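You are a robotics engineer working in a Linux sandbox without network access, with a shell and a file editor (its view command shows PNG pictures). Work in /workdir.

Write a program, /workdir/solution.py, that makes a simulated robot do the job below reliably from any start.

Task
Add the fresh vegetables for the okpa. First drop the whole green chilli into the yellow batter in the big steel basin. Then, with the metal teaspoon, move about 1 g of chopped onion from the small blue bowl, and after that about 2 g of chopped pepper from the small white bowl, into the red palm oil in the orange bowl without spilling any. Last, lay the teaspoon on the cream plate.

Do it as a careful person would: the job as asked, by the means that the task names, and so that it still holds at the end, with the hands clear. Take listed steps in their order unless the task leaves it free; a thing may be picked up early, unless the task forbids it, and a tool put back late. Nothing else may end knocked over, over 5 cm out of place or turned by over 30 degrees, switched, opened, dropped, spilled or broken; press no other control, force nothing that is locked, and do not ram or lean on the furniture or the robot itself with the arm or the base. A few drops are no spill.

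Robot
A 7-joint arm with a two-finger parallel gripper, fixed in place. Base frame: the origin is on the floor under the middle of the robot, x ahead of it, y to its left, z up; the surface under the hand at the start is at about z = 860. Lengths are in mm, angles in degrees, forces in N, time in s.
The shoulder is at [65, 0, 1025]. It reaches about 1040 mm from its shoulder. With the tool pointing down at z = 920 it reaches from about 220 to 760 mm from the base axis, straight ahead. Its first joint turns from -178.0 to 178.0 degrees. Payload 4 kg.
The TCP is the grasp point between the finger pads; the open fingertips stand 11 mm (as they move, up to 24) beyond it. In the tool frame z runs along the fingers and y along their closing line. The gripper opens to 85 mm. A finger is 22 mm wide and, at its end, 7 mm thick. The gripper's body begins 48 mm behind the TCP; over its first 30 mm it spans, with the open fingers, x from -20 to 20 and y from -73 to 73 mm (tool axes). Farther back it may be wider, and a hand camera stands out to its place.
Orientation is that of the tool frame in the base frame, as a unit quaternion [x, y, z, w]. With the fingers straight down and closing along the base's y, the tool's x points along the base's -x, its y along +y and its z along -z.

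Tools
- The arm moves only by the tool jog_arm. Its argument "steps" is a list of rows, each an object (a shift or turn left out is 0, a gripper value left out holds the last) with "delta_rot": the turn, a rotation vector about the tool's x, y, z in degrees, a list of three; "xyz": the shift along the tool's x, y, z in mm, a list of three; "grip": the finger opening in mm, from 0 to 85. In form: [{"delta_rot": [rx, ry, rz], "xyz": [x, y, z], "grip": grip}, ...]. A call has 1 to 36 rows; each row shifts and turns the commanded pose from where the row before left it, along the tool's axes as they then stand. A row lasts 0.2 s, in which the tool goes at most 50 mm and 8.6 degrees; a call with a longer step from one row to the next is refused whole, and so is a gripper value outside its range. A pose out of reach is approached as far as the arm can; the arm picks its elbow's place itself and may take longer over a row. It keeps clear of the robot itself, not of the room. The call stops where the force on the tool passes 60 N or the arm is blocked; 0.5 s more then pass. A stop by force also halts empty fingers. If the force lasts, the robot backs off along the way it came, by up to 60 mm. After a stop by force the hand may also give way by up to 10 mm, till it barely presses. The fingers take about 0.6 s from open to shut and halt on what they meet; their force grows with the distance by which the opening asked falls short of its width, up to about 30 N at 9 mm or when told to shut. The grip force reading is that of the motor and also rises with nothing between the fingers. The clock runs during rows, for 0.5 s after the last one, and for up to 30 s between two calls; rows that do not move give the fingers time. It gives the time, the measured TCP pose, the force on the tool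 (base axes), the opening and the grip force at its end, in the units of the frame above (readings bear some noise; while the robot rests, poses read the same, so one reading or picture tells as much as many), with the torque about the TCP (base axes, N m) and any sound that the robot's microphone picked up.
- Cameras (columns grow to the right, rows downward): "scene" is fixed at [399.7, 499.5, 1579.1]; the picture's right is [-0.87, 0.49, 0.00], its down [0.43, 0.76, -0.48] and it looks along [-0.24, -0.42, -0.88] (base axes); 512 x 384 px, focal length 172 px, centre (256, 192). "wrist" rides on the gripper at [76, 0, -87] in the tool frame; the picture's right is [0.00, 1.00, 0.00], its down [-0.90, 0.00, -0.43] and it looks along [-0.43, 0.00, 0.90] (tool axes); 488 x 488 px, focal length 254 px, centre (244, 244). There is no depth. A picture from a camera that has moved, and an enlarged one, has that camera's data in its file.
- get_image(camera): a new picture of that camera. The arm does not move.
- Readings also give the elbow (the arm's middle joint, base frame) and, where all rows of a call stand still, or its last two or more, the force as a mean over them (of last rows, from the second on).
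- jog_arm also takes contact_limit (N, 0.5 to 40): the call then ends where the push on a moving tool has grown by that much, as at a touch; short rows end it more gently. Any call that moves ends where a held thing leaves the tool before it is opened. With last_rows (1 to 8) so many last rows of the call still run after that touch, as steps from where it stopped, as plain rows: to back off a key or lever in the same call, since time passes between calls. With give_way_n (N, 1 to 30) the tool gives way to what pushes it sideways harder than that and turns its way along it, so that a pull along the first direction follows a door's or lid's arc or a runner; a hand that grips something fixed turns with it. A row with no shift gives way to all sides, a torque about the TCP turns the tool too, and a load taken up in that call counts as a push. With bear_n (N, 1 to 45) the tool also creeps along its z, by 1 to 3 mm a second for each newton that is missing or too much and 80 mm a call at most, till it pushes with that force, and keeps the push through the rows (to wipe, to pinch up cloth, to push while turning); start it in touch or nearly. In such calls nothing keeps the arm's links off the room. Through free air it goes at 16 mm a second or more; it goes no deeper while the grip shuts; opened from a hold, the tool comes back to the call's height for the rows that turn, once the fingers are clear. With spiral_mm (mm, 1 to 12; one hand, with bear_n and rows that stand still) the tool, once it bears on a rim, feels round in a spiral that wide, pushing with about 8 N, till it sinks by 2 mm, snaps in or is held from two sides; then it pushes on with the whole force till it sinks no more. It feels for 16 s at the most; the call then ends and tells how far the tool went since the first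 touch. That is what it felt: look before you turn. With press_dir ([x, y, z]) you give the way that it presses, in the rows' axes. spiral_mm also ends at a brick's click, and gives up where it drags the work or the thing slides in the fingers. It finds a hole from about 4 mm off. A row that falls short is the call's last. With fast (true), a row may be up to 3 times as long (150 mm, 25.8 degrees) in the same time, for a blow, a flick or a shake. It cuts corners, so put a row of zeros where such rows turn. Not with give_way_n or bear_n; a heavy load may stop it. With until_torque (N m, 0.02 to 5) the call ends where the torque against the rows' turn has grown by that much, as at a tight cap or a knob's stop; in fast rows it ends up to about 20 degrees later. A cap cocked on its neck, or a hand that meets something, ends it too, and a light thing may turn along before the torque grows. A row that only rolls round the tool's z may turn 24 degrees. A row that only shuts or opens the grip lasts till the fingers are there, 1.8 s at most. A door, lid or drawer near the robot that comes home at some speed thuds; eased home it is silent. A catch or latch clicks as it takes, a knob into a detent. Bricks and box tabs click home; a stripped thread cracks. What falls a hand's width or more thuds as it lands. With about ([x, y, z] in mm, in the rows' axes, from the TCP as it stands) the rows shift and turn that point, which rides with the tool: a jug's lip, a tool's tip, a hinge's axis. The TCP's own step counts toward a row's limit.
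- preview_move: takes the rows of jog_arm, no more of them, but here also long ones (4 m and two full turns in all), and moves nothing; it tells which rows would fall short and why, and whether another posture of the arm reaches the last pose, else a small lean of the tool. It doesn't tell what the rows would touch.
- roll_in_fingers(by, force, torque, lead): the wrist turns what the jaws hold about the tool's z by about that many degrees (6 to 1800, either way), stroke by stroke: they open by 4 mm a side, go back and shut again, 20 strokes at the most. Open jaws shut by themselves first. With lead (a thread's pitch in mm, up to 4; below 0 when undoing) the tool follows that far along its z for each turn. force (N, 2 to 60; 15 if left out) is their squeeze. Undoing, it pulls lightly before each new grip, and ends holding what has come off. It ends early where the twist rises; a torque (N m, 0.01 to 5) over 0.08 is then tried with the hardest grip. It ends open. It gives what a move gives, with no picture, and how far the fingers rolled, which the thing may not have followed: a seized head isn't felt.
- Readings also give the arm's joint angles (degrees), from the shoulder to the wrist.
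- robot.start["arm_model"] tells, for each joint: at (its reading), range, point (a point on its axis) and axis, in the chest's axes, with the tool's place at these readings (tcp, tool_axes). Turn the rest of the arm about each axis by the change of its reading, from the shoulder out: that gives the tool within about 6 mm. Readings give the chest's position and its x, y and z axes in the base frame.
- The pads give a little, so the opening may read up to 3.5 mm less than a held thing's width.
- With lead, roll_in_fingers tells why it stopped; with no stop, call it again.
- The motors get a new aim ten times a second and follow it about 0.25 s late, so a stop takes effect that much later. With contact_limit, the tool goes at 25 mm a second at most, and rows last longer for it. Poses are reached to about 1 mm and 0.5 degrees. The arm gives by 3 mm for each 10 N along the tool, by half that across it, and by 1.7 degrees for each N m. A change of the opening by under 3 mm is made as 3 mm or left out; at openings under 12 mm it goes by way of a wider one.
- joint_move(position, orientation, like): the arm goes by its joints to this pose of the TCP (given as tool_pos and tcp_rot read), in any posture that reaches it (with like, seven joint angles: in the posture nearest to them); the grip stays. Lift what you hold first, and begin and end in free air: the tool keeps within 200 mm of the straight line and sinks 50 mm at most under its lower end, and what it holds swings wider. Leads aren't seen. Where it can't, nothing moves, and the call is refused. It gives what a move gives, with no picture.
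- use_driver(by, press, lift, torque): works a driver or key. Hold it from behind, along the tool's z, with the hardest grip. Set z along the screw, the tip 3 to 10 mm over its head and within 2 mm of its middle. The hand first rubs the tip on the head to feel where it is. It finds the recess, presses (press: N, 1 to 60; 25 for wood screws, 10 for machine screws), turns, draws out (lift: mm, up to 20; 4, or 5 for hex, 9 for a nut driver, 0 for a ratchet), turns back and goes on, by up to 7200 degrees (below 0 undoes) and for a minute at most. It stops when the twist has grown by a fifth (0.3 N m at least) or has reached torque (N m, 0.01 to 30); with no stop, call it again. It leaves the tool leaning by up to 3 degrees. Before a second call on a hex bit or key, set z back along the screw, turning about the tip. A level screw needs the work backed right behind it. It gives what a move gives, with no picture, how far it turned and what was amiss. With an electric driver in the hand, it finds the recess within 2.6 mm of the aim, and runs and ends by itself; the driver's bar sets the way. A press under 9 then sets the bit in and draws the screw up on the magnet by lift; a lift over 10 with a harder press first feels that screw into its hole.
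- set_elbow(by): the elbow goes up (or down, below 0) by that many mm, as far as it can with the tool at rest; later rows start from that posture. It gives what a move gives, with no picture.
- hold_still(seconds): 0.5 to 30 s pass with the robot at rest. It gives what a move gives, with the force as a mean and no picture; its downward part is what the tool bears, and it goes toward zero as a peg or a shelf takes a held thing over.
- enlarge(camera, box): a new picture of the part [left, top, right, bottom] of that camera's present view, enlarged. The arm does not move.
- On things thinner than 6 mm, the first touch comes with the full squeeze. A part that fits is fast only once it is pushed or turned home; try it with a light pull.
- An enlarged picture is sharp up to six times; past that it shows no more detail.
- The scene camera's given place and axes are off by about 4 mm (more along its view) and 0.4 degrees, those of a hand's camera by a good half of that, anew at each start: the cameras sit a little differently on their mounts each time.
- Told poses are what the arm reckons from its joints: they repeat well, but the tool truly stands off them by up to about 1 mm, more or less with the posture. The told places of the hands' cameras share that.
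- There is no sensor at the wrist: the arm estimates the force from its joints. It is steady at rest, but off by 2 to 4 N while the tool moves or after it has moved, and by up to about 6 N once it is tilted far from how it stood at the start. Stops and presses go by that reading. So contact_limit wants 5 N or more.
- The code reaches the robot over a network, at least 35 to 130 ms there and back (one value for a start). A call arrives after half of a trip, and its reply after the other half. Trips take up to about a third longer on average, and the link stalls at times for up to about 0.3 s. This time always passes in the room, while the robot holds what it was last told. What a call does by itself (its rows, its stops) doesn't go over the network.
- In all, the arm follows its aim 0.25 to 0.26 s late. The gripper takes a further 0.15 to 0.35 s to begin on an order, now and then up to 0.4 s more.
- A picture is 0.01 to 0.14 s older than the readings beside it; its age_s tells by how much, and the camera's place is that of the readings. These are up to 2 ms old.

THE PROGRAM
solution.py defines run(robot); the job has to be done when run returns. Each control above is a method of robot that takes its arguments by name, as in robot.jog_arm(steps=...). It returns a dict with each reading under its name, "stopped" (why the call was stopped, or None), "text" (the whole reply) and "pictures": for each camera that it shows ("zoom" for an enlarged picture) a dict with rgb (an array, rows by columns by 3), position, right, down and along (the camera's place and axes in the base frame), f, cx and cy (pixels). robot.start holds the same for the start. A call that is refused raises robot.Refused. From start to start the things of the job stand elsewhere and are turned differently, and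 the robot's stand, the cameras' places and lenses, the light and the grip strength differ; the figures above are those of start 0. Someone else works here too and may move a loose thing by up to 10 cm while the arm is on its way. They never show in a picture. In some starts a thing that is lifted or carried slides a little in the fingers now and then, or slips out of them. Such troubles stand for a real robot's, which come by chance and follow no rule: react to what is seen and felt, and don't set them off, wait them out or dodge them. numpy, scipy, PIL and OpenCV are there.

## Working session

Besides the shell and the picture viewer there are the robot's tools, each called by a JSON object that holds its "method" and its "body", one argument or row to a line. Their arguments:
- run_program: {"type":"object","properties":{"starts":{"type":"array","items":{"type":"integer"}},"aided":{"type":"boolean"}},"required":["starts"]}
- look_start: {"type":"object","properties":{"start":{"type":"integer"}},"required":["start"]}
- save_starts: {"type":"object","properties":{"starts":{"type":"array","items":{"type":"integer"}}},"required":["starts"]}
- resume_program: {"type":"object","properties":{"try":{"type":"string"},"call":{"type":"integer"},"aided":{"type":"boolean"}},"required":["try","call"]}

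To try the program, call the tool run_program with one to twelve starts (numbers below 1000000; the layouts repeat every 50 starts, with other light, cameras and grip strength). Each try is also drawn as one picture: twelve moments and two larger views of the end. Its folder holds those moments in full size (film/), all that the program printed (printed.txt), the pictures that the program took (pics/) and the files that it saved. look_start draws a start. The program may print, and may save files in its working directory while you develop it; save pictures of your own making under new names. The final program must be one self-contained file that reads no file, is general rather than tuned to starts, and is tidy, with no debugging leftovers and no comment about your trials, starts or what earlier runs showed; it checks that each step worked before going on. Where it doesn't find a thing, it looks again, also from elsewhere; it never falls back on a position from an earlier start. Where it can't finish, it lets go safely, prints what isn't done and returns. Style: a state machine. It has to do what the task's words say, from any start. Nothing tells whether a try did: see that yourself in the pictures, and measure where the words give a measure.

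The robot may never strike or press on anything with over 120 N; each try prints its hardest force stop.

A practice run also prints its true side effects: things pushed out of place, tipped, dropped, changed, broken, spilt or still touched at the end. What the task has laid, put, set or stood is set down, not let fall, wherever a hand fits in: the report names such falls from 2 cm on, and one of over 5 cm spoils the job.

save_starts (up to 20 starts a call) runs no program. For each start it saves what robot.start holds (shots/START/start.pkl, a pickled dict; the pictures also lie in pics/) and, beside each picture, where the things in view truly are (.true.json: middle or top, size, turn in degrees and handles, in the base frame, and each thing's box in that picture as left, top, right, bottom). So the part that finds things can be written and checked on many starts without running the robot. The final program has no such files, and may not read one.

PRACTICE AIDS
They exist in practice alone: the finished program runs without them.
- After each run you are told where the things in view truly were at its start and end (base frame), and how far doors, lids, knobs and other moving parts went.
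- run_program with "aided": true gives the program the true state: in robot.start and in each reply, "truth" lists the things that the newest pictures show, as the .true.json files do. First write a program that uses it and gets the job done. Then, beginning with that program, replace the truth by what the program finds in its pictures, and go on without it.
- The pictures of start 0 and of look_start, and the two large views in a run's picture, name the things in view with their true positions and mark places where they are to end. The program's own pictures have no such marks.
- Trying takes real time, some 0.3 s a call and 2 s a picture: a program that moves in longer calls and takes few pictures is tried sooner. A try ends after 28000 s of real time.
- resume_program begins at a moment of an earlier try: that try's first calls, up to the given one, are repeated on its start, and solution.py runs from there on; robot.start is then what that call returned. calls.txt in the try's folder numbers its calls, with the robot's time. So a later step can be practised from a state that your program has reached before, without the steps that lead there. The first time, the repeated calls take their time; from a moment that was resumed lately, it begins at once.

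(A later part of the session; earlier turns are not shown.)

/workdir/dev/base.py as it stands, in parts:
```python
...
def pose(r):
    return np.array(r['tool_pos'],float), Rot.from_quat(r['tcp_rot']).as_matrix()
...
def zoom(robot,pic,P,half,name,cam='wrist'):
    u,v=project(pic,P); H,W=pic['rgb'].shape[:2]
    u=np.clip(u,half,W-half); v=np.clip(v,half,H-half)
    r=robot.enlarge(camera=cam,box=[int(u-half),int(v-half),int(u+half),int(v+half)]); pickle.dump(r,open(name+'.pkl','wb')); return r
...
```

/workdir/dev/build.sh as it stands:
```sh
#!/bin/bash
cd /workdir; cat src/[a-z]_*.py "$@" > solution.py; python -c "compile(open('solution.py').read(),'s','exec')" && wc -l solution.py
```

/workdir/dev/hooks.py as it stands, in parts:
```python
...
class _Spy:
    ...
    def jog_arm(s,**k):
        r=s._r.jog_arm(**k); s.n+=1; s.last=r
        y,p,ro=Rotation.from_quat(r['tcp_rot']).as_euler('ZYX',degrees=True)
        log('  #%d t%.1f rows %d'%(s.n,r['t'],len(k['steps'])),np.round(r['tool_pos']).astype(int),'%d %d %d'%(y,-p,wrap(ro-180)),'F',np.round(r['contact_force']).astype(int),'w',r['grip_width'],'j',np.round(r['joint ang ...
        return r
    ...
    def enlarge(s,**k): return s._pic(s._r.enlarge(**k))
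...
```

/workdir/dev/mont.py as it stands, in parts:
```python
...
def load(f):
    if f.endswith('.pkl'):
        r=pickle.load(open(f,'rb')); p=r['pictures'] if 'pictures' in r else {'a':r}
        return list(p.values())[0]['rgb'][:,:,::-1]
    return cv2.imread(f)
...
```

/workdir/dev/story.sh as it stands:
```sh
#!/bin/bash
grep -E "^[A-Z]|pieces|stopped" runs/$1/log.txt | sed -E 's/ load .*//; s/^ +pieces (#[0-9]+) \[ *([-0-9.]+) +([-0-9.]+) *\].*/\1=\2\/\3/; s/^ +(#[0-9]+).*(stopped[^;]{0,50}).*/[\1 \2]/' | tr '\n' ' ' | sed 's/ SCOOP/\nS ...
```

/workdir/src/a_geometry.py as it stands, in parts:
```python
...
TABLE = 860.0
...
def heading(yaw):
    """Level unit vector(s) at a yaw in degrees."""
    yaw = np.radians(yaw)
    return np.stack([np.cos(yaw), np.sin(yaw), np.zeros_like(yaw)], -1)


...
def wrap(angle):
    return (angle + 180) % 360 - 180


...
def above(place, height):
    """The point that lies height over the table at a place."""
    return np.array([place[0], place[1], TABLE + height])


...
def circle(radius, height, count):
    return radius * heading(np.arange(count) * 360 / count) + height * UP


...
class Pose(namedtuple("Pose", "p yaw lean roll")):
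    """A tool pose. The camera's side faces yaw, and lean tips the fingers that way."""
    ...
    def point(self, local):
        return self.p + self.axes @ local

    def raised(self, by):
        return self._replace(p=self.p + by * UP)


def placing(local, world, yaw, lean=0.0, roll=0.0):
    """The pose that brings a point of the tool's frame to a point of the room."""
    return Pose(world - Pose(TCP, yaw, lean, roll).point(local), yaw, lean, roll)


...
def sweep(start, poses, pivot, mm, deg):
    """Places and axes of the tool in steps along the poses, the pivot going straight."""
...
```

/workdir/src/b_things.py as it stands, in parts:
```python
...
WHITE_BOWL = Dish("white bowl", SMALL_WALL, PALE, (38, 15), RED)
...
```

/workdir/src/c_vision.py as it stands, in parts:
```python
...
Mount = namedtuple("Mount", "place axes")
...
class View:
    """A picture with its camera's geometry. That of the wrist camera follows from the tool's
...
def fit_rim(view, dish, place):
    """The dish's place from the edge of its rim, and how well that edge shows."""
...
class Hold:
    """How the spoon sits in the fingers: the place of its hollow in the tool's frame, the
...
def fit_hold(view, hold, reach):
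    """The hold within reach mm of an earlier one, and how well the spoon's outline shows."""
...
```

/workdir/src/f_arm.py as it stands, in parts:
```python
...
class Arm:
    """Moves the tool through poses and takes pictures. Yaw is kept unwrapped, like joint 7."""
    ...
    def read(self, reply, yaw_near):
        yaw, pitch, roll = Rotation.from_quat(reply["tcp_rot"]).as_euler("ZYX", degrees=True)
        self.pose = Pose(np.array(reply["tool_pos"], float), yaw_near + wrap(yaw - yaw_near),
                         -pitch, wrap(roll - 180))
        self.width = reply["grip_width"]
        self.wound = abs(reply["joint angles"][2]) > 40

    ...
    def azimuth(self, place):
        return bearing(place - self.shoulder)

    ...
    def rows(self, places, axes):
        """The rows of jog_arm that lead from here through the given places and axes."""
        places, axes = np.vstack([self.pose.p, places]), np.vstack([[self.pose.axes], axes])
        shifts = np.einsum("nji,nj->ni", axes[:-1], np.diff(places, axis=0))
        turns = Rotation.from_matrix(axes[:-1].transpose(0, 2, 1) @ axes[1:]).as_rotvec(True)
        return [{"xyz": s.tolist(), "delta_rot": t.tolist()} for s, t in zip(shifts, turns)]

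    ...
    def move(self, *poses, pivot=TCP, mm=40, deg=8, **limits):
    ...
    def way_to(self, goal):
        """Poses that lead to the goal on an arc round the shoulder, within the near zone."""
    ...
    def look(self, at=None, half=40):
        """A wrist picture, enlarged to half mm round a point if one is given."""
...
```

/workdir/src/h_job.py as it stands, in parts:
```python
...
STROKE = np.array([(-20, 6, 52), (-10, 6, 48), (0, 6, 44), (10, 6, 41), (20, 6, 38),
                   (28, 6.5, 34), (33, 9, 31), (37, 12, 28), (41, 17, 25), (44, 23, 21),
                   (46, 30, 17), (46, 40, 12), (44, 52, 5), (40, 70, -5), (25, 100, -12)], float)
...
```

View /workdir/dev/m.png

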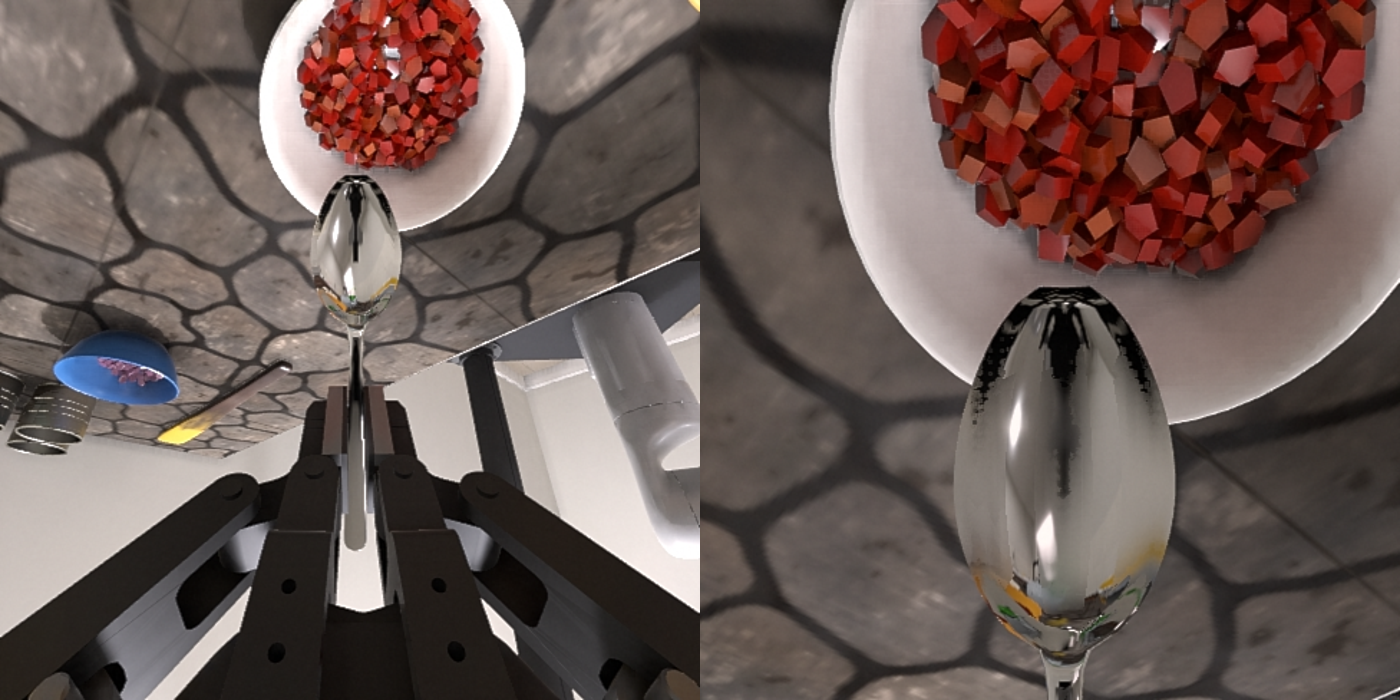

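```bash
cd /workdir && cat > dev/res5.py <<'E'
import pickle as _pk
from PIL import Image
CHUNK=3
def run(robot):
    a=Arm.__new__(Arm); a.robot=robot; a.opening=0
    a.shoulder=np.array([65.,0,1025]); a.read(robot.start,-16)
    a.mount=Mount(*_pk.load(open('/workdir/runs/044_start2/mount.pkl','rb')))
    a.lens=_pk.load(open('/workdir/shots/2/start.pkl','rb'))["pictures"]["wrist"]
    d=_pk.load(open('/workdir/runs/044_start2/v163.pkl','rb')); pic=dict(d['pic'],rgb=np.array(Image.open('/workdir/runs/044_start2/pics/189_wrist.png').convert('RGB')))
    y,p,r=Rotation.from_quat(d['q']).as_euler('ZYX',degrees=True)
    v=View(pic,Pose(np.array(d['p']),y,-p,wrap(r-180)),a.mount)
    hold,q=fit_hold(v,Hold([54.25,-0.34,30.44,12.8,0.17,1.21]),9); bowl,q2=fit_rim(v,WHITE_BOWL,np.array([431.7,361.2,TABLE])); print(hold.values,q,bowl,q2)
    yaw=a.azimuth(bowl)-60; print(yaw,a.pose)
    start=-2; pitch=np.interp(start+4,STROKE[:6,0],STROKE[:6,2])
    way=[(start+2,6,pitch+4),*STROKE[STROKE[:,0]>start+4]]
    poses=[placing(hold.tip,above(bowl+al*heading(yaw),h),yaw,hold.lean-pi) for al,h,pi in way]
    places,axes=sweep(a.pose,poses,hold.tip,7,4); print(len(places))
    for k in range(0,len(places),CHUNK):
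        rep=robot.jog_arm(steps=a.rows(places[k:k+CHUNK],axes[k:k+CHUNK])); a.read(rep,yaw)
        t=a.pose.point(hold.tip)-bowl; print(k,round(t@heading(yaw),1),round(t[2],1),rep['contact_force'],[ (x,rep[x]) for x in rep if 'sound' in x or 'hear' in x])
        a.look(a.pose.point(hold.tip),70)
E
dev/build.sh dev/res5.py
```

```text
1667 solution.py
```

{"method": "resume_program", "body": {
  "try": "044_start2",
  "call": 164
}}

```text
start 2: the program ran to its end; ended at 275 s after 20 calls; force stops 0; side effects: spilled 2 ml, and the words allow no drop; teaspoon is still touched; something was spilt; picture: runs/063_start2/film.png
truly, at the start (base frame, mm): chilli pepper middle [297.0, 407.0, 866.0], turned -172.0 degrees; steel basin middle [627.0, 643.0, 910.0], turned -146.0 degrees; teaspoon middle [387.0, 86.0, 867.0], turned -168.0 degrees; blue bowl middle [184.0, 634.0, 884.0], turned 24.0 degrees; orange bowl middle [559.0, 219.0, 893.0], turned -45.0 degrees; white bowl middle [431.0, 361.0, 884.0], turned -45.0 degrees; cream plate middle [678.0, -37.0, 879.0], turned -57.0 degrees
truly, at the end (base frame, mm): steel basin middle [627.0, 643.0, 910.0], turned -146.0 degrees; teaspoon middle [388.0, 373.0, 945.0], turned -15.0 degrees; blue bowl middle [186.0, 634.0, 884.0], turned 24.0 degrees; orange bowl middle [559.0, 219.0, 893.0], turned -45.0 degrees; white bowl middle [431.0, 361.0, 884.0], turned -45.0 degrees; cream plate middle [678.0, -37.0, 879.0], turned -57.0 degrees; small green bowl middle [311.0, 750.0, 878.0], turned -45.0 degrees
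[54.62259095 -0.22375596 30.75813915 13.10763677  0.51869853  3.21488723] 0.6705076769101224 [431.18016083 361.06490927 860.        ] 0.9160911733451859
-15.402996877613226 Pose(p=array([388.9, 372.5, 963.2]), yaw=np.float64(-15.46451246420574), lean=np.float64(-40.331468644830096), roll=np.float64(0.5684285422390758))
28
0 0.8 5.7 [-1.6, -1.1, 1.1] []
3 14.6 5.5 [-2.7, -0.3, 0.7] []
6 27.8 7.3 [-2.4, -1.0, 0.3] []
9 41.2 15.6 [-1.1, 0.8, 1.0] []
12 44.9 26.6 [0.2, 0.5, 0.3] []
15 46.2 40.2 [0.3, -2.0, -2.0] []
18 42.4 58.0 [-0.4, 0.6, -0.4] []
21 37.6 76.4 [-1.6, -0.8, -1.4] []
24 27.9 93.8 [-0.6, -0.7, -2.0] []
27 24.9 99.8 [-1.5, -0.4, -2.7] []
```

```bash
cd /workdir && python - <<'E'
from PIL import Image
import glob
fs=sorted(glob.glob('runs/063_start2/pics/*zoom.png'))[-10:]
S=Image.new('RGB',(380*5,380*2))
for i,f in enumerate(fs): S.paste(Image.open(f).convert('RGB').resize((380,380)),(i%5*380,i//5*380))
S.save('dev/m.png')
E
```

```text
(no output)
```

View /workdir/dev/m.png

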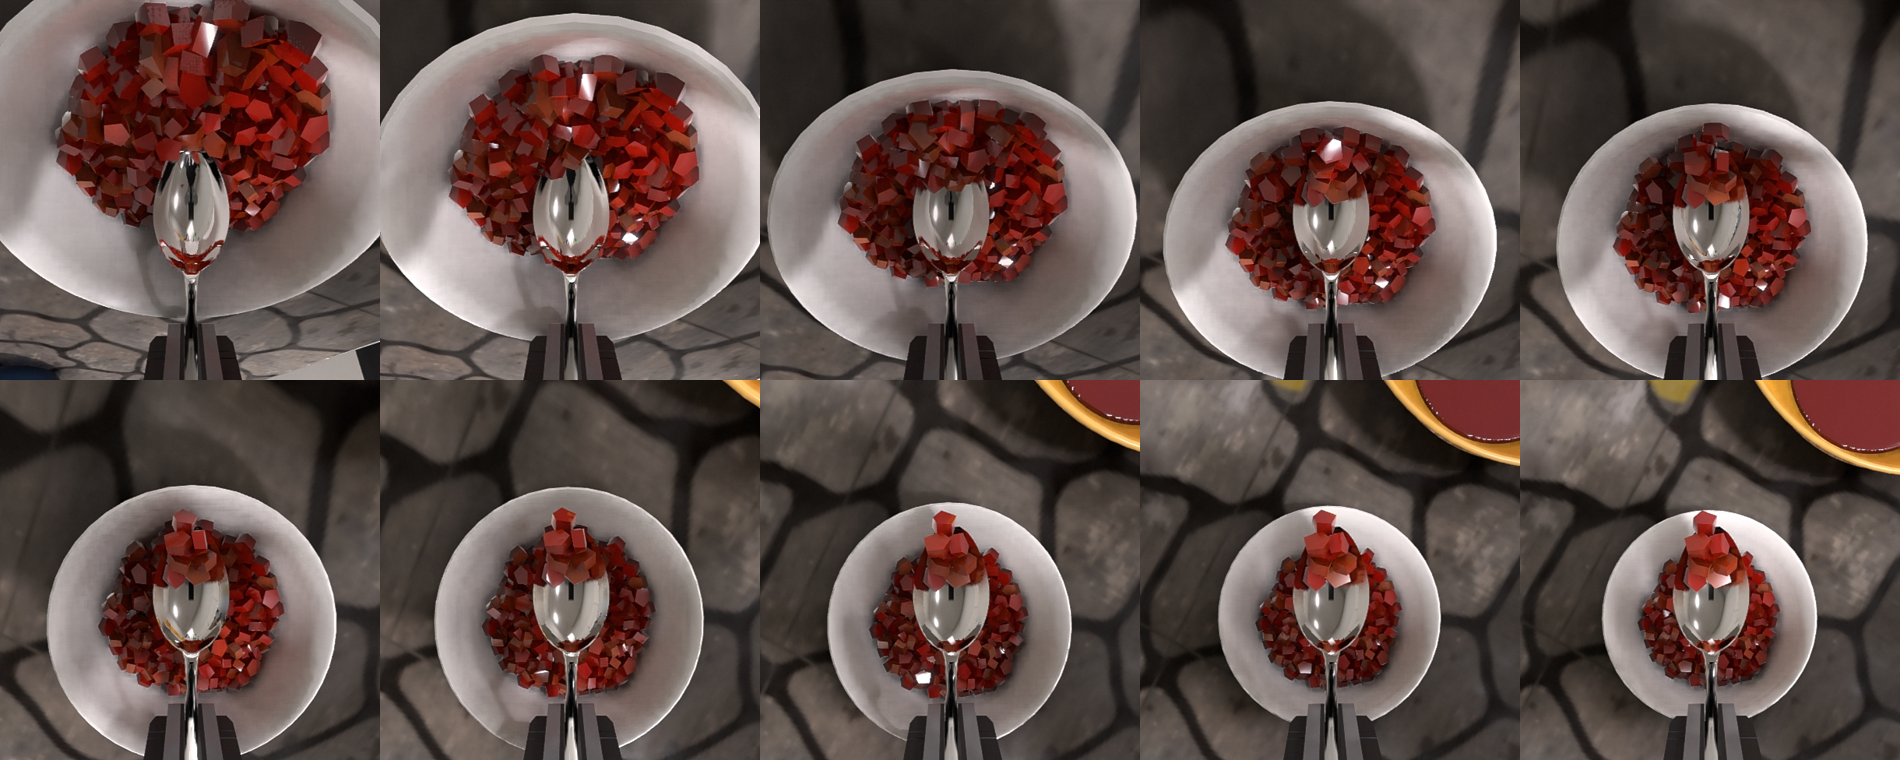

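```bash
cd /workdir && sed -i 's/^CHUNK=3/CHUNK=28/' dev/res5.py && dev/build.sh dev/res5.py
```

```text
1667 solution.py
```

{"method": "resume_program", "body": {
  "try": "044_start2",
  "call": 164
}}

```text
start 2: the program ran to its end; ended at 268 s after 2 calls; force stops 0; side effects: spilled 2 ml, and the words allow no drop; teaspoon is still touched; something was spilt; picture: runs/064_start2/film.png
truly, at the start (base frame, mm): chilli pepper middle [297.0, 407.0, 866.0], turned -172.0 degrees; steel basin middle [627.0, 643.0, 910.0], turned -146.0 degrees; teaspoon middle [387.0, 86.0, 867.0], turned -168.0 degrees; blue bowl middle [184.0, 634.0, 884.0], turned 24.0 degrees; orange bowl middle [559.0, 219.0, 893.0], turned -45.0 degrees; white bowl middle [431.0, 361.0, 884.0], turned -45.0 degrees; cream plate middle [678.0, -37.0, 879.0], turned -57.0 degrees
truly, at the end (base frame, mm): steel basin middle [627.0, 643.0, 910.0], turned -146.0 degrees; teaspoon middle [388.0, 373.0, 945.0], turned -16.0 degrees; blue bowl middle [186.0, 634.0, 884.0], turned 24.0 degrees; orange bowl middle [559.0, 219.0, 893.0], turned -45.0 degrees; white bowl middle [431.0, 361.0, 884.0], turned -45.0 degrees; cream plate middle [678.0, -37.0, 879.0], turned -57.0 degrees; small green bowl middle [311.0, 750.0, 878.0], turned -45.0 degrees
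[54.62259095 -0.22375596 30.75813915 13.10763677  0.51869853  3.21488723] 0.6705076769101224 [431.18016083 361.06490927 860.        ] 0.9160911733451859
-15.402996877613226 Pose(p=array([388.9, 372.5, 963.2]), yaw=np.float64(-15.46451246420574), lean=np.float64(-40.331468644830096), roll=np.float64(0.5684285422390758))
28
0 25.2 99.4 [0.1, -0.6, 0.6] []
```

```bash
cd /workdir && cp $(ls runs/064_start2/pics/*zoom.png | tail -1) dev/m.png
```

```text
(no output)
```

View /workdir/dev/m.png

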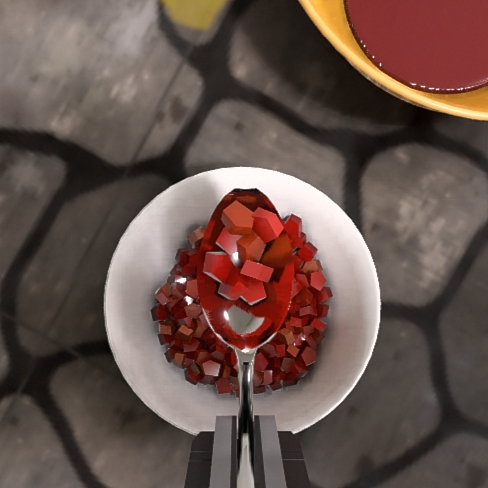

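```bash
cd /workdir && cat > dev/res6.py <<'E'
from PIL import Image
def run(robot):
    a=Arm.__new__(Arm); a.robot=robot; a.opening=0
    a.shoulder=np.array([65.,0,1025]); a.read(robot.start,-30)
    a.move(a.pose.raised(150)); a.move(*a.way_to(Pose(np.array([350.,-300,1250]),-40,10,0)))
    S=np.zeros((384*4,512*4,3),np.uint8)
    for i in range(4):
        for k in range(4):
            S[384*k:384*k+384,512*i:512*i+512]=cv2.resize(robot.enlarge(camera='scene',box=[128*i,96*k,128*i+128,96*k+96])['pictures']['zoom']['rgb'],(512,384))
    Image.fromarray(S).save('room.png')
E
dev/build.sh dev/res6.py
```

```text
1656 solution.py
```

{"method": "resume_program", "body": {
  "try": "044_start2",
  "call": 148
}}

```text
start 2: the program ran to its end; ended at 247 s after 18 calls; force stops 0; side effects: teaspoon is still touched; picture: runs/065_start2/film.png
truly, at the start (base frame, mm): chilli pepper middle [297.0, 407.0, 866.0], turned -172.0 degrees; steel basin middle [627.0, 643.0, 910.0], turned -146.0 degrees; teaspoon middle [387.0, 86.0, 867.0], turned -168.0 degrees; blue bowl middle [184.0, 634.0, 884.0], turned 24.0 degrees; orange bowl middle [559.0, 219.0, 893.0], turned -45.0 degrees; white bowl middle [431.0, 361.0, 884.0], turned -45.0 degrees; cream plate middle [678.0, -37.0, 879.0], turned -57.0 degrees
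truly, at the end (base frame, mm): steel basin middle [627.0, 643.0, 910.0], turned -146.0 degrees; teaspoon middle [362.0, -308.0, 1228.0], turned -40.0 degrees; blue bowl middle [186.0, 634.0, 884.0], turned 24.0 degrees; orange bowl middle [559.0, 219.0, 893.0], turned -45.0 degrees; white bowl middle [431.0, 361.0, 884.0], turned -45.0 degrees; cream plate middle [678.0, -37.0, 879.0], turned -57.0 degrees
truly, parts that move: left counter cupboard door turns from 0 (shut) to 108 (open) degrees: 0 at the start, 0 to 0 on the way, 0 at the end
```

{"method": "resume_program", "body": {
  "try": "044_start2",
  "call": 170
}}

```text
start 2: the program ran to its end; ended at 279 s after 18 calls; force stops 0; side effects: spilled 2 ml, and the words allow no drop; teaspoon is still touched; something was spilt; picture: runs/066_start2/film.png
truly, at the start (base frame, mm): chilli pepper middle [297.0, 407.0, 866.0], turned -172.0 degrees; steel basin middle [627.0, 643.0, 910.0], turned -146.0 degrees; teaspoon middle [387.0, 86.0, 867.0], turned -168.0 degrees; blue bowl middle [184.0, 634.0, 884.0], turned 24.0 degrees; orange bowl middle [559.0, 219.0, 893.0], turned -45.0 degrees; white bowl middle [431.0, 361.0, 884.0], turned -45.0 degrees; cream plate middle [678.0, -37.0, 879.0], turned -57.0 degrees
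truly, at the end (base frame, mm): steel basin middle [627.0, 643.0, 910.0], turned -146.0 degrees; teaspoon middle [359.0, -307.0, 1229.0], turned -40.0 degrees; blue bowl middle [186.0, 634.0, 884.0], turned 24.0 degrees; orange bowl middle [559.0, 219.0, 893.0], turned -45.0 degrees; white bowl middle [432.0, 360.0, 884.0], turned -45.0 degrees; cream plate middle [678.0, -37.0, 879.0], turned -57.0 degrees
```

```bash
cd /workdir && python - <<'E'
import cv2,numpy as np
a=cv2.imread('runs/065_start2/room.png').astype(np.float32); b=cv2.imread('runs/066_start2/room.png').astype(np.float32)
red=lambda x: cv2.GaussianBlur(x[...,2]-x[...,1],(0,0),1.2)
d=red(b)-red(a)
n,l,st,c=cv2.connectedComponentsWithStats((d>14).astype(np.uint8))
o=b.astype(np.uint8).copy()
for k in range(1,n):
    if st[k,4]>=3: print(c[k].round(),st[k,4],d[l==k].max().round()); cv2.circle(o,tuple(int(x) for x in c[k]),16,(0,255,0),2)
cv2.imwrite('dev/m.png',o)
E
```

```text
[1959.  434.] 21 15.0
[1954.  436.] 4 14.0
[1950.  443.] 6 14.0
[1938.  447.] 6 15.0
[907. 502.] 4 16.0
[1806.  580.] 3 14.0
[929. 706.] 1551 106.0
[950. 716.] 88 28.0
[939. 721.] 35 25.0
[950. 728.] 20 38.0
[984. 730.] 29 22.0
[926. 747.] 238 84.0
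[948. 738.] 16 23.0
[907. 745.] 29 40.0
[973. 745.] 9 17.0
[945. 760.] 27 22.0
[933. 760.] 16 26.0
[894. 760.] 3 16.0
[974. 766.] 66 67.0
[898. 768.] 20 23.0
```

View /workdir/dev/m.png

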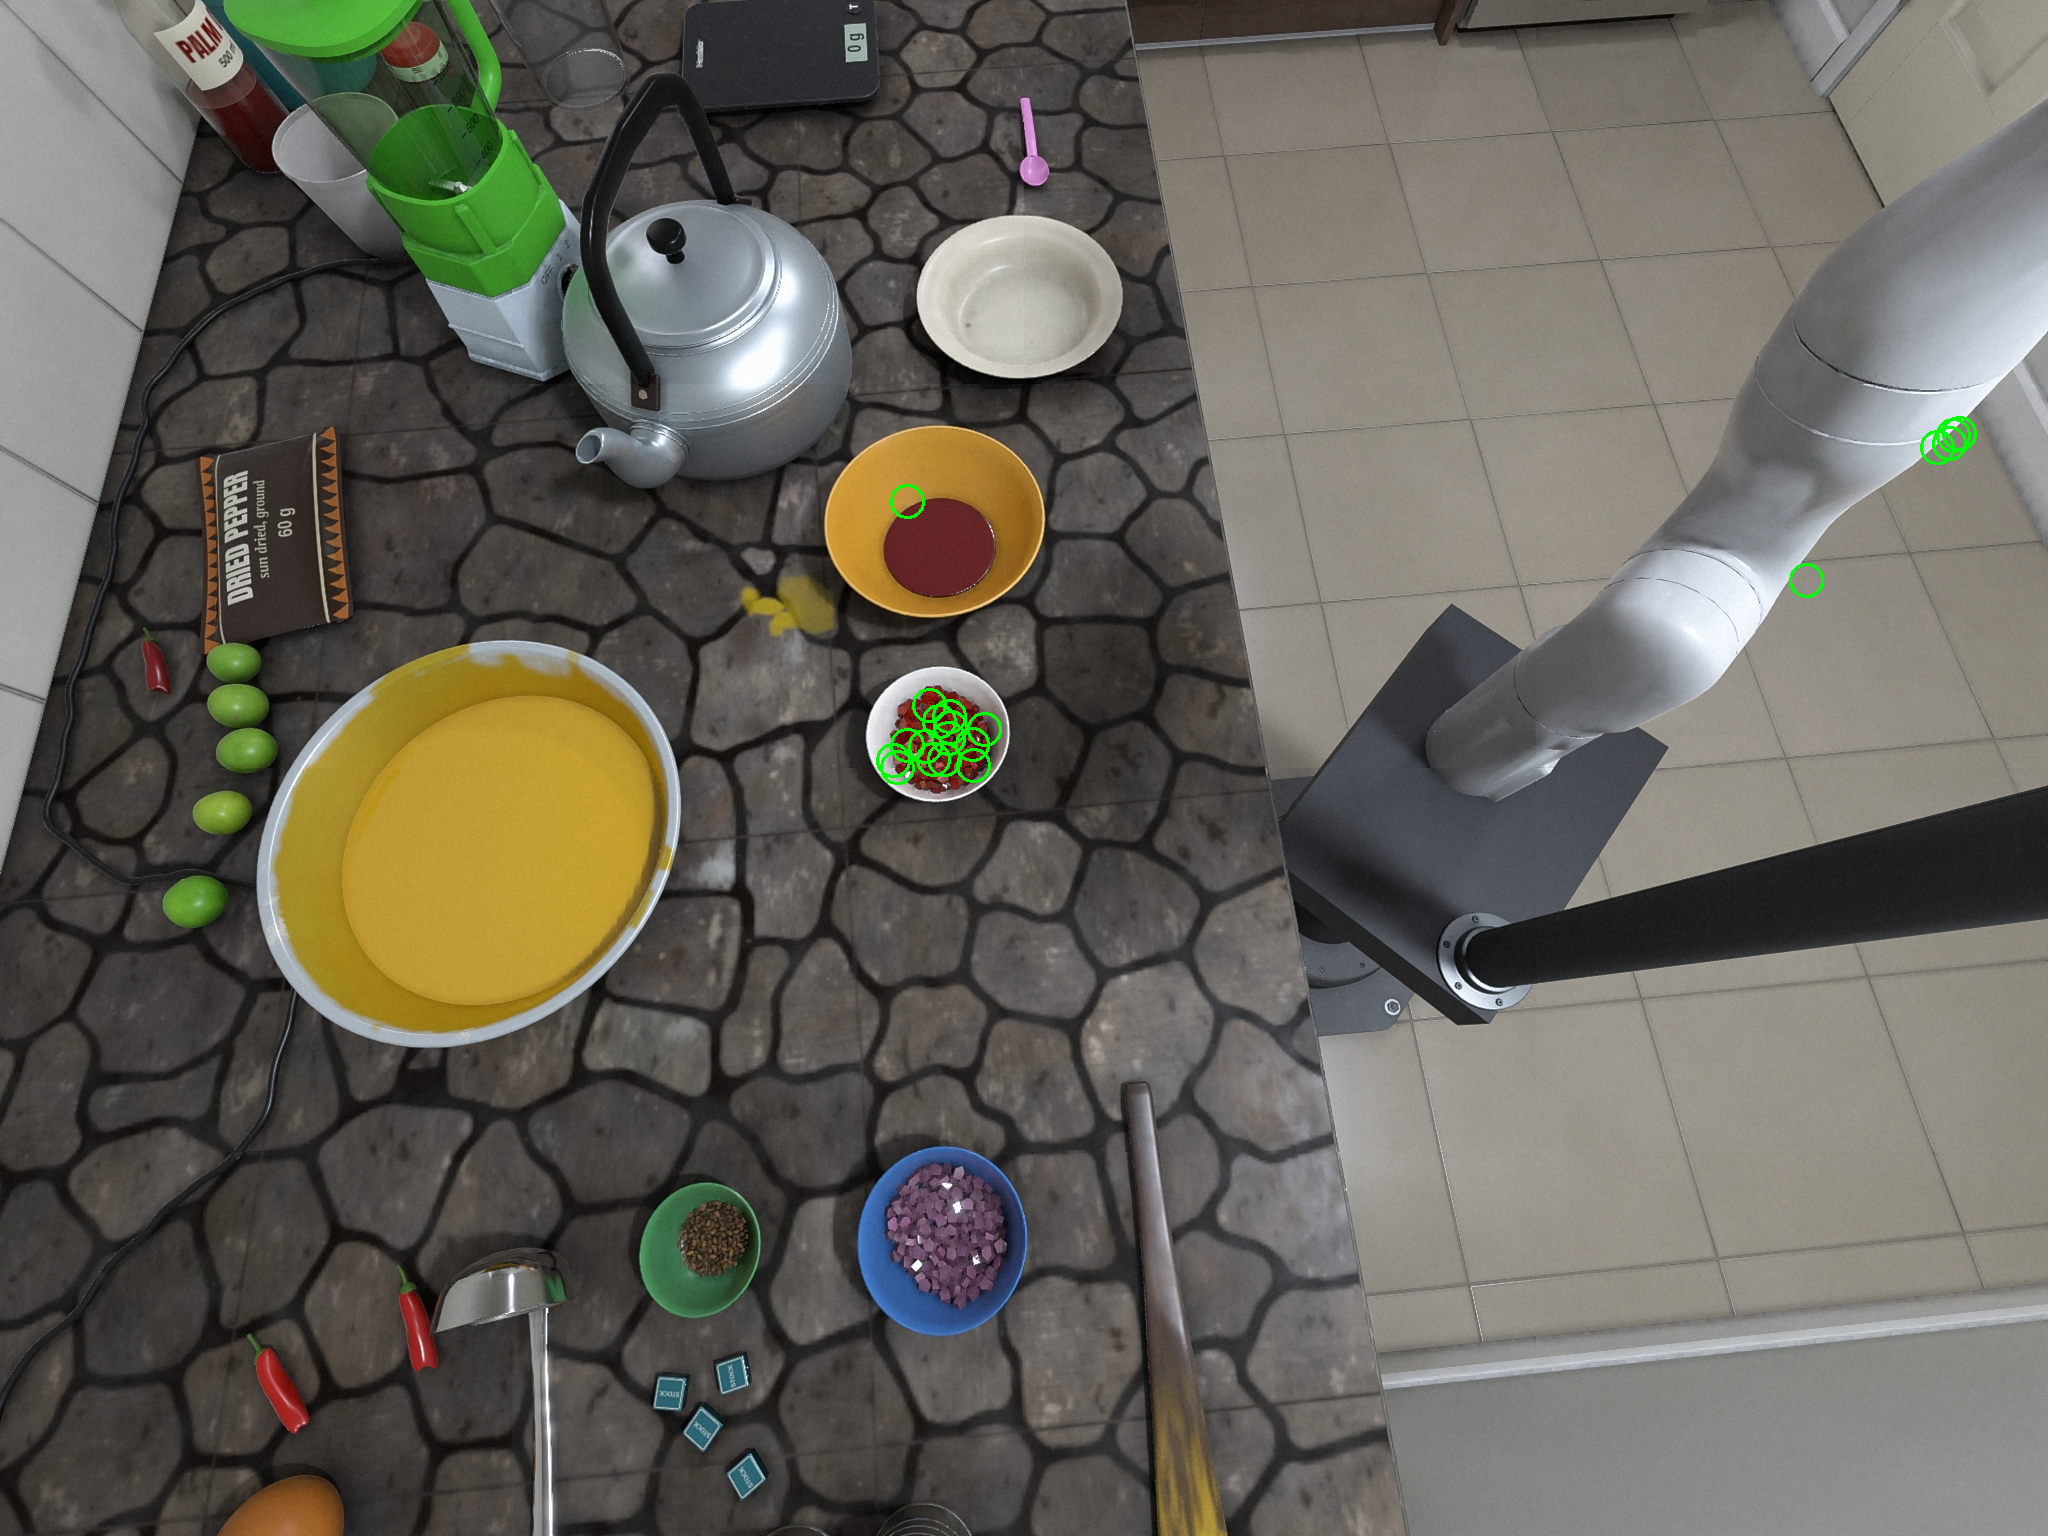

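```bash
cd /workdir && sed -i 's/for k in range(0,len(places),CHUNK)/for k in [0]/; s/^CHUNK=28/CHUNK=9/' dev/res5.py && dev/build.sh dev/res5.py
```

```text
1667 solution.py
```

{"method": "resume_program", "body": {
  "try": "044_start2",
  "call": 164
}}

```text
start 2: the program ran to its end; ended at 264 s after 2 calls; force stops 0; side effects: teaspoon is still touched; picture: runs/067_start2/film.png
truly, at the start (base frame, mm): chilli pepper middle [297.0, 407.0, 866.0], turned -172.0 degrees; steel basin middle [627.0, 643.0, 910.0], turned -146.0 degrees; teaspoon middle [387.0, 86.0, 867.0], turned -168.0 degrees; blue bowl middle [184.0, 634.0, 884.0], turned 24.0 degrees; orange bowl middle [559.0, 219.0, 893.0], turned -45.0 degrees; white bowl middle [431.0, 361.0, 884.0], turned -45.0 degrees; cream plate middle [678.0, -37.0, 879.0], turned -57.0 degrees
truly, at the end (base frame, mm): steel basin middle [627.0, 643.0, 910.0], turned -146.0 degrees; teaspoon middle [402.0, 369.0, 906.0], turned -16.0 degrees; blue bowl middle [186.0, 634.0, 884.0], turned 24.0 degrees; orange bowl middle [559.0, 219.0, 893.0], turned -45.0 degrees; white bowl middle [431.0, 361.0, 884.0], turned -45.0 degrees; cream plate middle [678.0, -37.0, 879.0], turned -57.0 degrees; small green bowl middle [311.0, 750.0, 878.0], turned -45.0 degrees
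[54.62259095 -0.22375596 30.75813915 13.10763677  0.51869853  3.21488723] 0.6705076769101224 [431.18016083 361.06490927 860.        ] 0.9160911733451859
-15.402996877613226 Pose(p=array([388.9, 372.5, 963.2]), yaw=np.float64(-15.46451246420574), lean=np.float64(-40.331468644830096), roll=np.float64(0.5684285422390758))
28
0 28.5 6.2 [-1.8, -0.2, 0.6] []
```

```bash
cd /workdir && sed -i 's/^CHUNK=9/CHUNK=28/' dev/res5.py && cat >> dev/res5.py <<'E'
    way=[(15,115,-14),(5,69,0),(-15,42,30),(-20,40,48),(-20,48,65),(-10,90,40),(15,115,0)]
    a.move(*[placing(hold.tip,above(bowl+al*heading(yaw),h),yaw,hold.lean-pi) for al,h,pi in way],pivot=hold.tip,mm=15,deg=5)
    a.look(a.pose.point(hold.tip),70)
E
dev/build.sh dev/res5.py
```

```text
1670 solution.py
```

{"method": "resume_program", "body": {
  "try": "044_start2",
  "call": 164
}}

```text
start 2: the program ran to its end; ended at 276 s after 4 calls; force stops 0; side effects: spilled 2 ml, and the words allow no drop; teaspoon is still touched; something was spilt; picture: runs/068_start2/film.png
truly, at the start (base frame, mm): chilli pepper middle [297.0, 407.0, 866.0], turned -172.0 degrees; steel basin middle [627.0, 643.0, 910.0], turned -146.0 degrees; teaspoon middle [387.0, 86.0, 867.0], turned -168.0 degrees; blue bowl middle [184.0, 634.0, 884.0], turned 24.0 degrees; orange bowl middle [559.0, 219.0, 893.0], turned -45.0 degrees; white bowl middle [431.0, 361.0, 884.0], turned -45.0 degrees; cream plate middle [678.0, -37.0, 879.0], turned -57.0 degrees
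truly, at the end (base frame, mm): steel basin middle [627.0, 643.0, 910.0], turned -146.0 degrees; teaspoon middle [377.0, 376.0, 975.0], turned -16.0 degrees; blue bowl middle [186.0, 634.0, 884.0], turned 24.0 degrees; orange bowl middle [559.0, 219.0, 893.0], turned -45.0 degrees; white bowl middle [431.0, 361.0, 884.0], turned -45.0 degrees; cream plate middle [678.0, -37.0, 879.0], turned -57.0 degrees; small green bowl middle [311.0, 750.0, 878.0], turned -45.0 degrees
[54.62259095 -0.22375596 30.75813915 13.10763677  0.51869853  3.21488723] 0.6705076769101224 [431.18016083 361.06490927 860.        ] 0.9160911733451859
-15.402996877613226 Pose(p=array([388.9, 372.5, 963.2]), yaw=np.float64(-15.46451246420574), lean=np.float64(-40.331468644830096), roll=np.float64(0.5684285422390758))
28
0 25.4 100.0 [-0.3, -0.2, 0.9] []
```

```bash
cd /workdir && python - <<'E'
s=open('dev/res5.py').read().replace('CHUNK=28','CHUNK=15')
s=s[:s.index("    way=[(15,115,-14)")]
open('dev/res5.py','w').write(s)
E
dev/build.sh dev/res5.py
```

```text
1667 solution.py
```

{"method": "resume_program", "body": {
  "try": "044_start2",
  "call": 164
}}

```text
start 2: the program ran to its end; ended at 266 s after 2 calls; force stops 0; side effects: teaspoon is still touched; picture: runs/069_start2/film.png
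truly, at the start (base frame, mm): chilli pepper middle [297.0, 407.0, 866.0], turned -172.0 degrees; steel basin middle [627.0, 643.0, 910.0], turned -146.0 degrees; teaspoon middle [387.0, 86.0, 867.0], turned -168.0 degrees; blue bowl middle [184.0, 634.0, 884.0], turned 24.0 degrees; orange bowl middle [559.0, 219.0, 893.0], turned -45.0 degrees; white bowl middle [431.0, 361.0, 884.0], turned -45.0 degrees; cream plate middle [678.0, -37.0, 879.0], turned -57.0 degrees
truly, at the end (base frame, mm): steel basin middle [627.0, 643.0, 910.0], turned -146.0 degrees; teaspoon middle [411.0, 366.0, 910.0], turned -16.0 degrees; blue bowl middle [186.0, 634.0, 884.0], turned 24.0 degrees; orange bowl middle [559.0, 219.0, 893.0], turned -45.0 degrees; white bowl middle [431.0, 361.0, 884.0], turned -45.0 degrees; cream plate middle [678.0, -37.0, 879.0], turned -57.0 degrees; small green bowl middle [311.0, 750.0, 878.0], turned -45.0 degrees
[54.62259095 -0.22375596 30.75813915 13.10763677  0.51869853  3.21488723] 0.6705076769101224 [431.18016083 361.06490927 860.        ] 0.9160911733451859
-15.402996877613226 Pose(p=array([388.9, 372.5, 963.2]), yaw=np.float64(-15.46451246420574), lean=np.float64(-40.331468644830096), roll=np.float64(0.5684285422390758))
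28
0 45.7 26.0 [-1.1, -0.3, -0.5] []
```

```bash
cd /workdir && printf 'def run(robot):\n    robot.hold_still(seconds=25)\n' > solution.py
```

```text
(no output)
```

{"method": "resume_program", "body": {
  "try": "044_start2",
  "call": 164
}}

```text
start 2: the program ran to its end; ended at 287 s after 1 calls; force stops 0; side effects: teaspoon is still touched; picture: runs/070_start2/film.png
truly, at the start (base frame, mm): chilli pepper middle [297.0, 407.0, 866.0], turned -172.0 degrees; steel basin middle [627.0, 643.0, 910.0], turned -146.0 degrees; teaspoon middle [387.0, 86.0, 867.0], turned -168.0 degrees; blue bowl middle [184.0, 634.0, 884.0], turned 24.0 degrees; orange bowl middle [559.0, 219.0, 893.0], turned -45.0 degrees; white bowl middle [431.0, 361.0, 884.0], turned -45.0 degrees; cream plate middle [678.0, -37.0, 879.0], turned -57.0 degrees
truly, at the end (base frame, mm): steel basin middle [627.0, 643.0, 910.0], turned -146.0 degrees; teaspoon middle [381.0, 375.0, 941.0], turned -16.0 degrees; blue bowl middle [186.0, 634.0, 884.0], turned 24.0 degrees; orange bowl middle [559.0, 219.0, 893.0], turned -45.0 degrees; white bowl middle [431.0, 361.0, 884.0], turned -45.0 degrees; cream plate middle [678.0, -37.0, 879.0], turned -57.0 degrees; small green bowl middle [311.0, 750.0, 878.0], turned -45.0 degrees
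```

```bash
cd /workdir && sed -i 's/^CHUNK=15/CHUNK=21/' dev/res5.py && dev/build.sh dev/res5.py
```

```text
1667 solution.py
```

{"method": "resume_program", "body": {
  "try": "044_start2",
  "call": 164
}}

```text
start 2: the program ran to its end; ended at 267 s after 2 calls; force stops 0; side effects: spilled 2 ml, and the words allow no drop; teaspoon is still touched; something was spilt; picture: runs/071_start2/film.png
truly, at the start (base frame, mm): chilli pepper middle [297.0, 407.0, 866.0], turned -172.0 degrees; steel basin middle [627.0, 643.0, 910.0], turned -146.0 degrees; teaspoon middle [387.0, 86.0, 867.0], turned -168.0 degrees; blue bowl middle [184.0, 634.0, 884.0], turned 24.0 degrees; orange bowl middle [559.0, 219.0, 893.0], turned -45.0 degrees; white bowl middle [431.0, 361.0, 884.0], turned -45.0 degrees; cream plate middle [678.0, -37.0, 879.0], turned -57.0 degrees
truly, at the end (base frame, mm): steel basin middle [627.0, 643.0, 910.0], turned -146.0 degrees; teaspoon middle [404.0, 368.0, 920.0], turned -16.0 degrees; blue bowl middle [186.0, 634.0, 884.0], turned 24.0 degrees; orange bowl middle [559.0, 219.0, 893.0], turned -45.0 degrees; white bowl middle [431.0, 361.0, 884.0], turned -45.0 degrees; cream plate middle [678.0, -37.0, 879.0], turned -57.0 degrees; small green bowl middle [311.0, 750.0, 878.0], turned -45.0 degrees
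[54.62259095 -0.22375596 30.75813915 13.10763677  0.51869853  3.21488723] 0.6705076769101224 [431.18016083 361.06490927 860.        ] 0.9160911733451859
-15.402996877613226 Pose(p=array([388.9, 372.5, 963.2]), yaw=np.float64(-15.46451246420574), lean=np.float64(-40.331468644830096), roll=np.float64(0.5684285422390758))
28
0 43.2 58.0 [0.3, 0.7, -0.3] []
```

```bash
cd /workdir && dev/story.sh 044_start4; python - <<'E'
from PIL import Image
import glob
fs=[sorted(glob.glob('runs/%s_start2/pics/*zoom.png'%r))[-1] for r in ('067','069','071','068')]+['runs/044_start2/pics/%s_zoom.png'%n for n in ('182','185','194','197')]
S=Image.new('RGB',(488*4,488*2))
for i,f in enumerate(fs): S.paste(Image.open(f).convert('RGB').resize((488,488)),(i%4*488,i//4*488))
S.save('dev/m.png')
E
```

```text
SURVEY PICK_CHILLI DROP_CHILLI PICK_SPOON
SCOOP COUNT #63=6.12/2.04 #66=6.04/0. POUR #74=0.02/0.01
SCOOP COUNT #82=2.92/0.15 #85=3.07/0. PUT_BACK #93=0./0.
SCOOP COUNT #101=3.06/1.15 #104=3.09/0.98 PUT_BACK #112=0./0.
SCOOP COUNT #120=1.09/0.77 #123=1./0. POUR #131=0./0. NEXT_PORTION SET_DOWN PICK_SPOON NUDGE_SPOON PICK_SPOON
SCOOP COUNT #176=0.24/0.21 #179=0.15/0.14
SCOOP COUNT #187=7.83/2.67 #190=7.34/0. POUR #198=0./0.
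SCOOP COUNT #206=2.79/0.45 #209=3.05/0. POUR #217=0./0.
SCOOP COUNT #225=6.36/2.66 #228=7.07/0. PUT_BACK #236=0.03/0.03 SET_DOWN PICK_SPOON
SCOOP
SCOOP COUNT #269=5.6/2.7 #272=5.11/1.02 PUT_BACK #280=0.01/0.01
SCOOP COUNT #288=1.98/0.19 #291=2.1/0. POUR #299=0./0. SET_DOWN PICK_SPOON [#318 stopped in row 5: the held thing left the tool] RECOVER FETCH_SPOON PICK_SPOON NUDGE_SPOON PICK_SPOON
SCOOP COUNT #361=0.94/0.17 #364=1.07/0. POUR #372=0.01/0.
SCOOP COUNT #380=0.95/0.33 #383=0.91/0. POUR #391=0./0. SET_DOWN PICK_SPOON NUDGE_SPOON PICK_SPOON
SCOOP COUNT #434=1.04/0.42 #437=1.05/0. POUR POUR #450=0.01/0. NEXT_PORTION LAY_SPOON CHECK 
```

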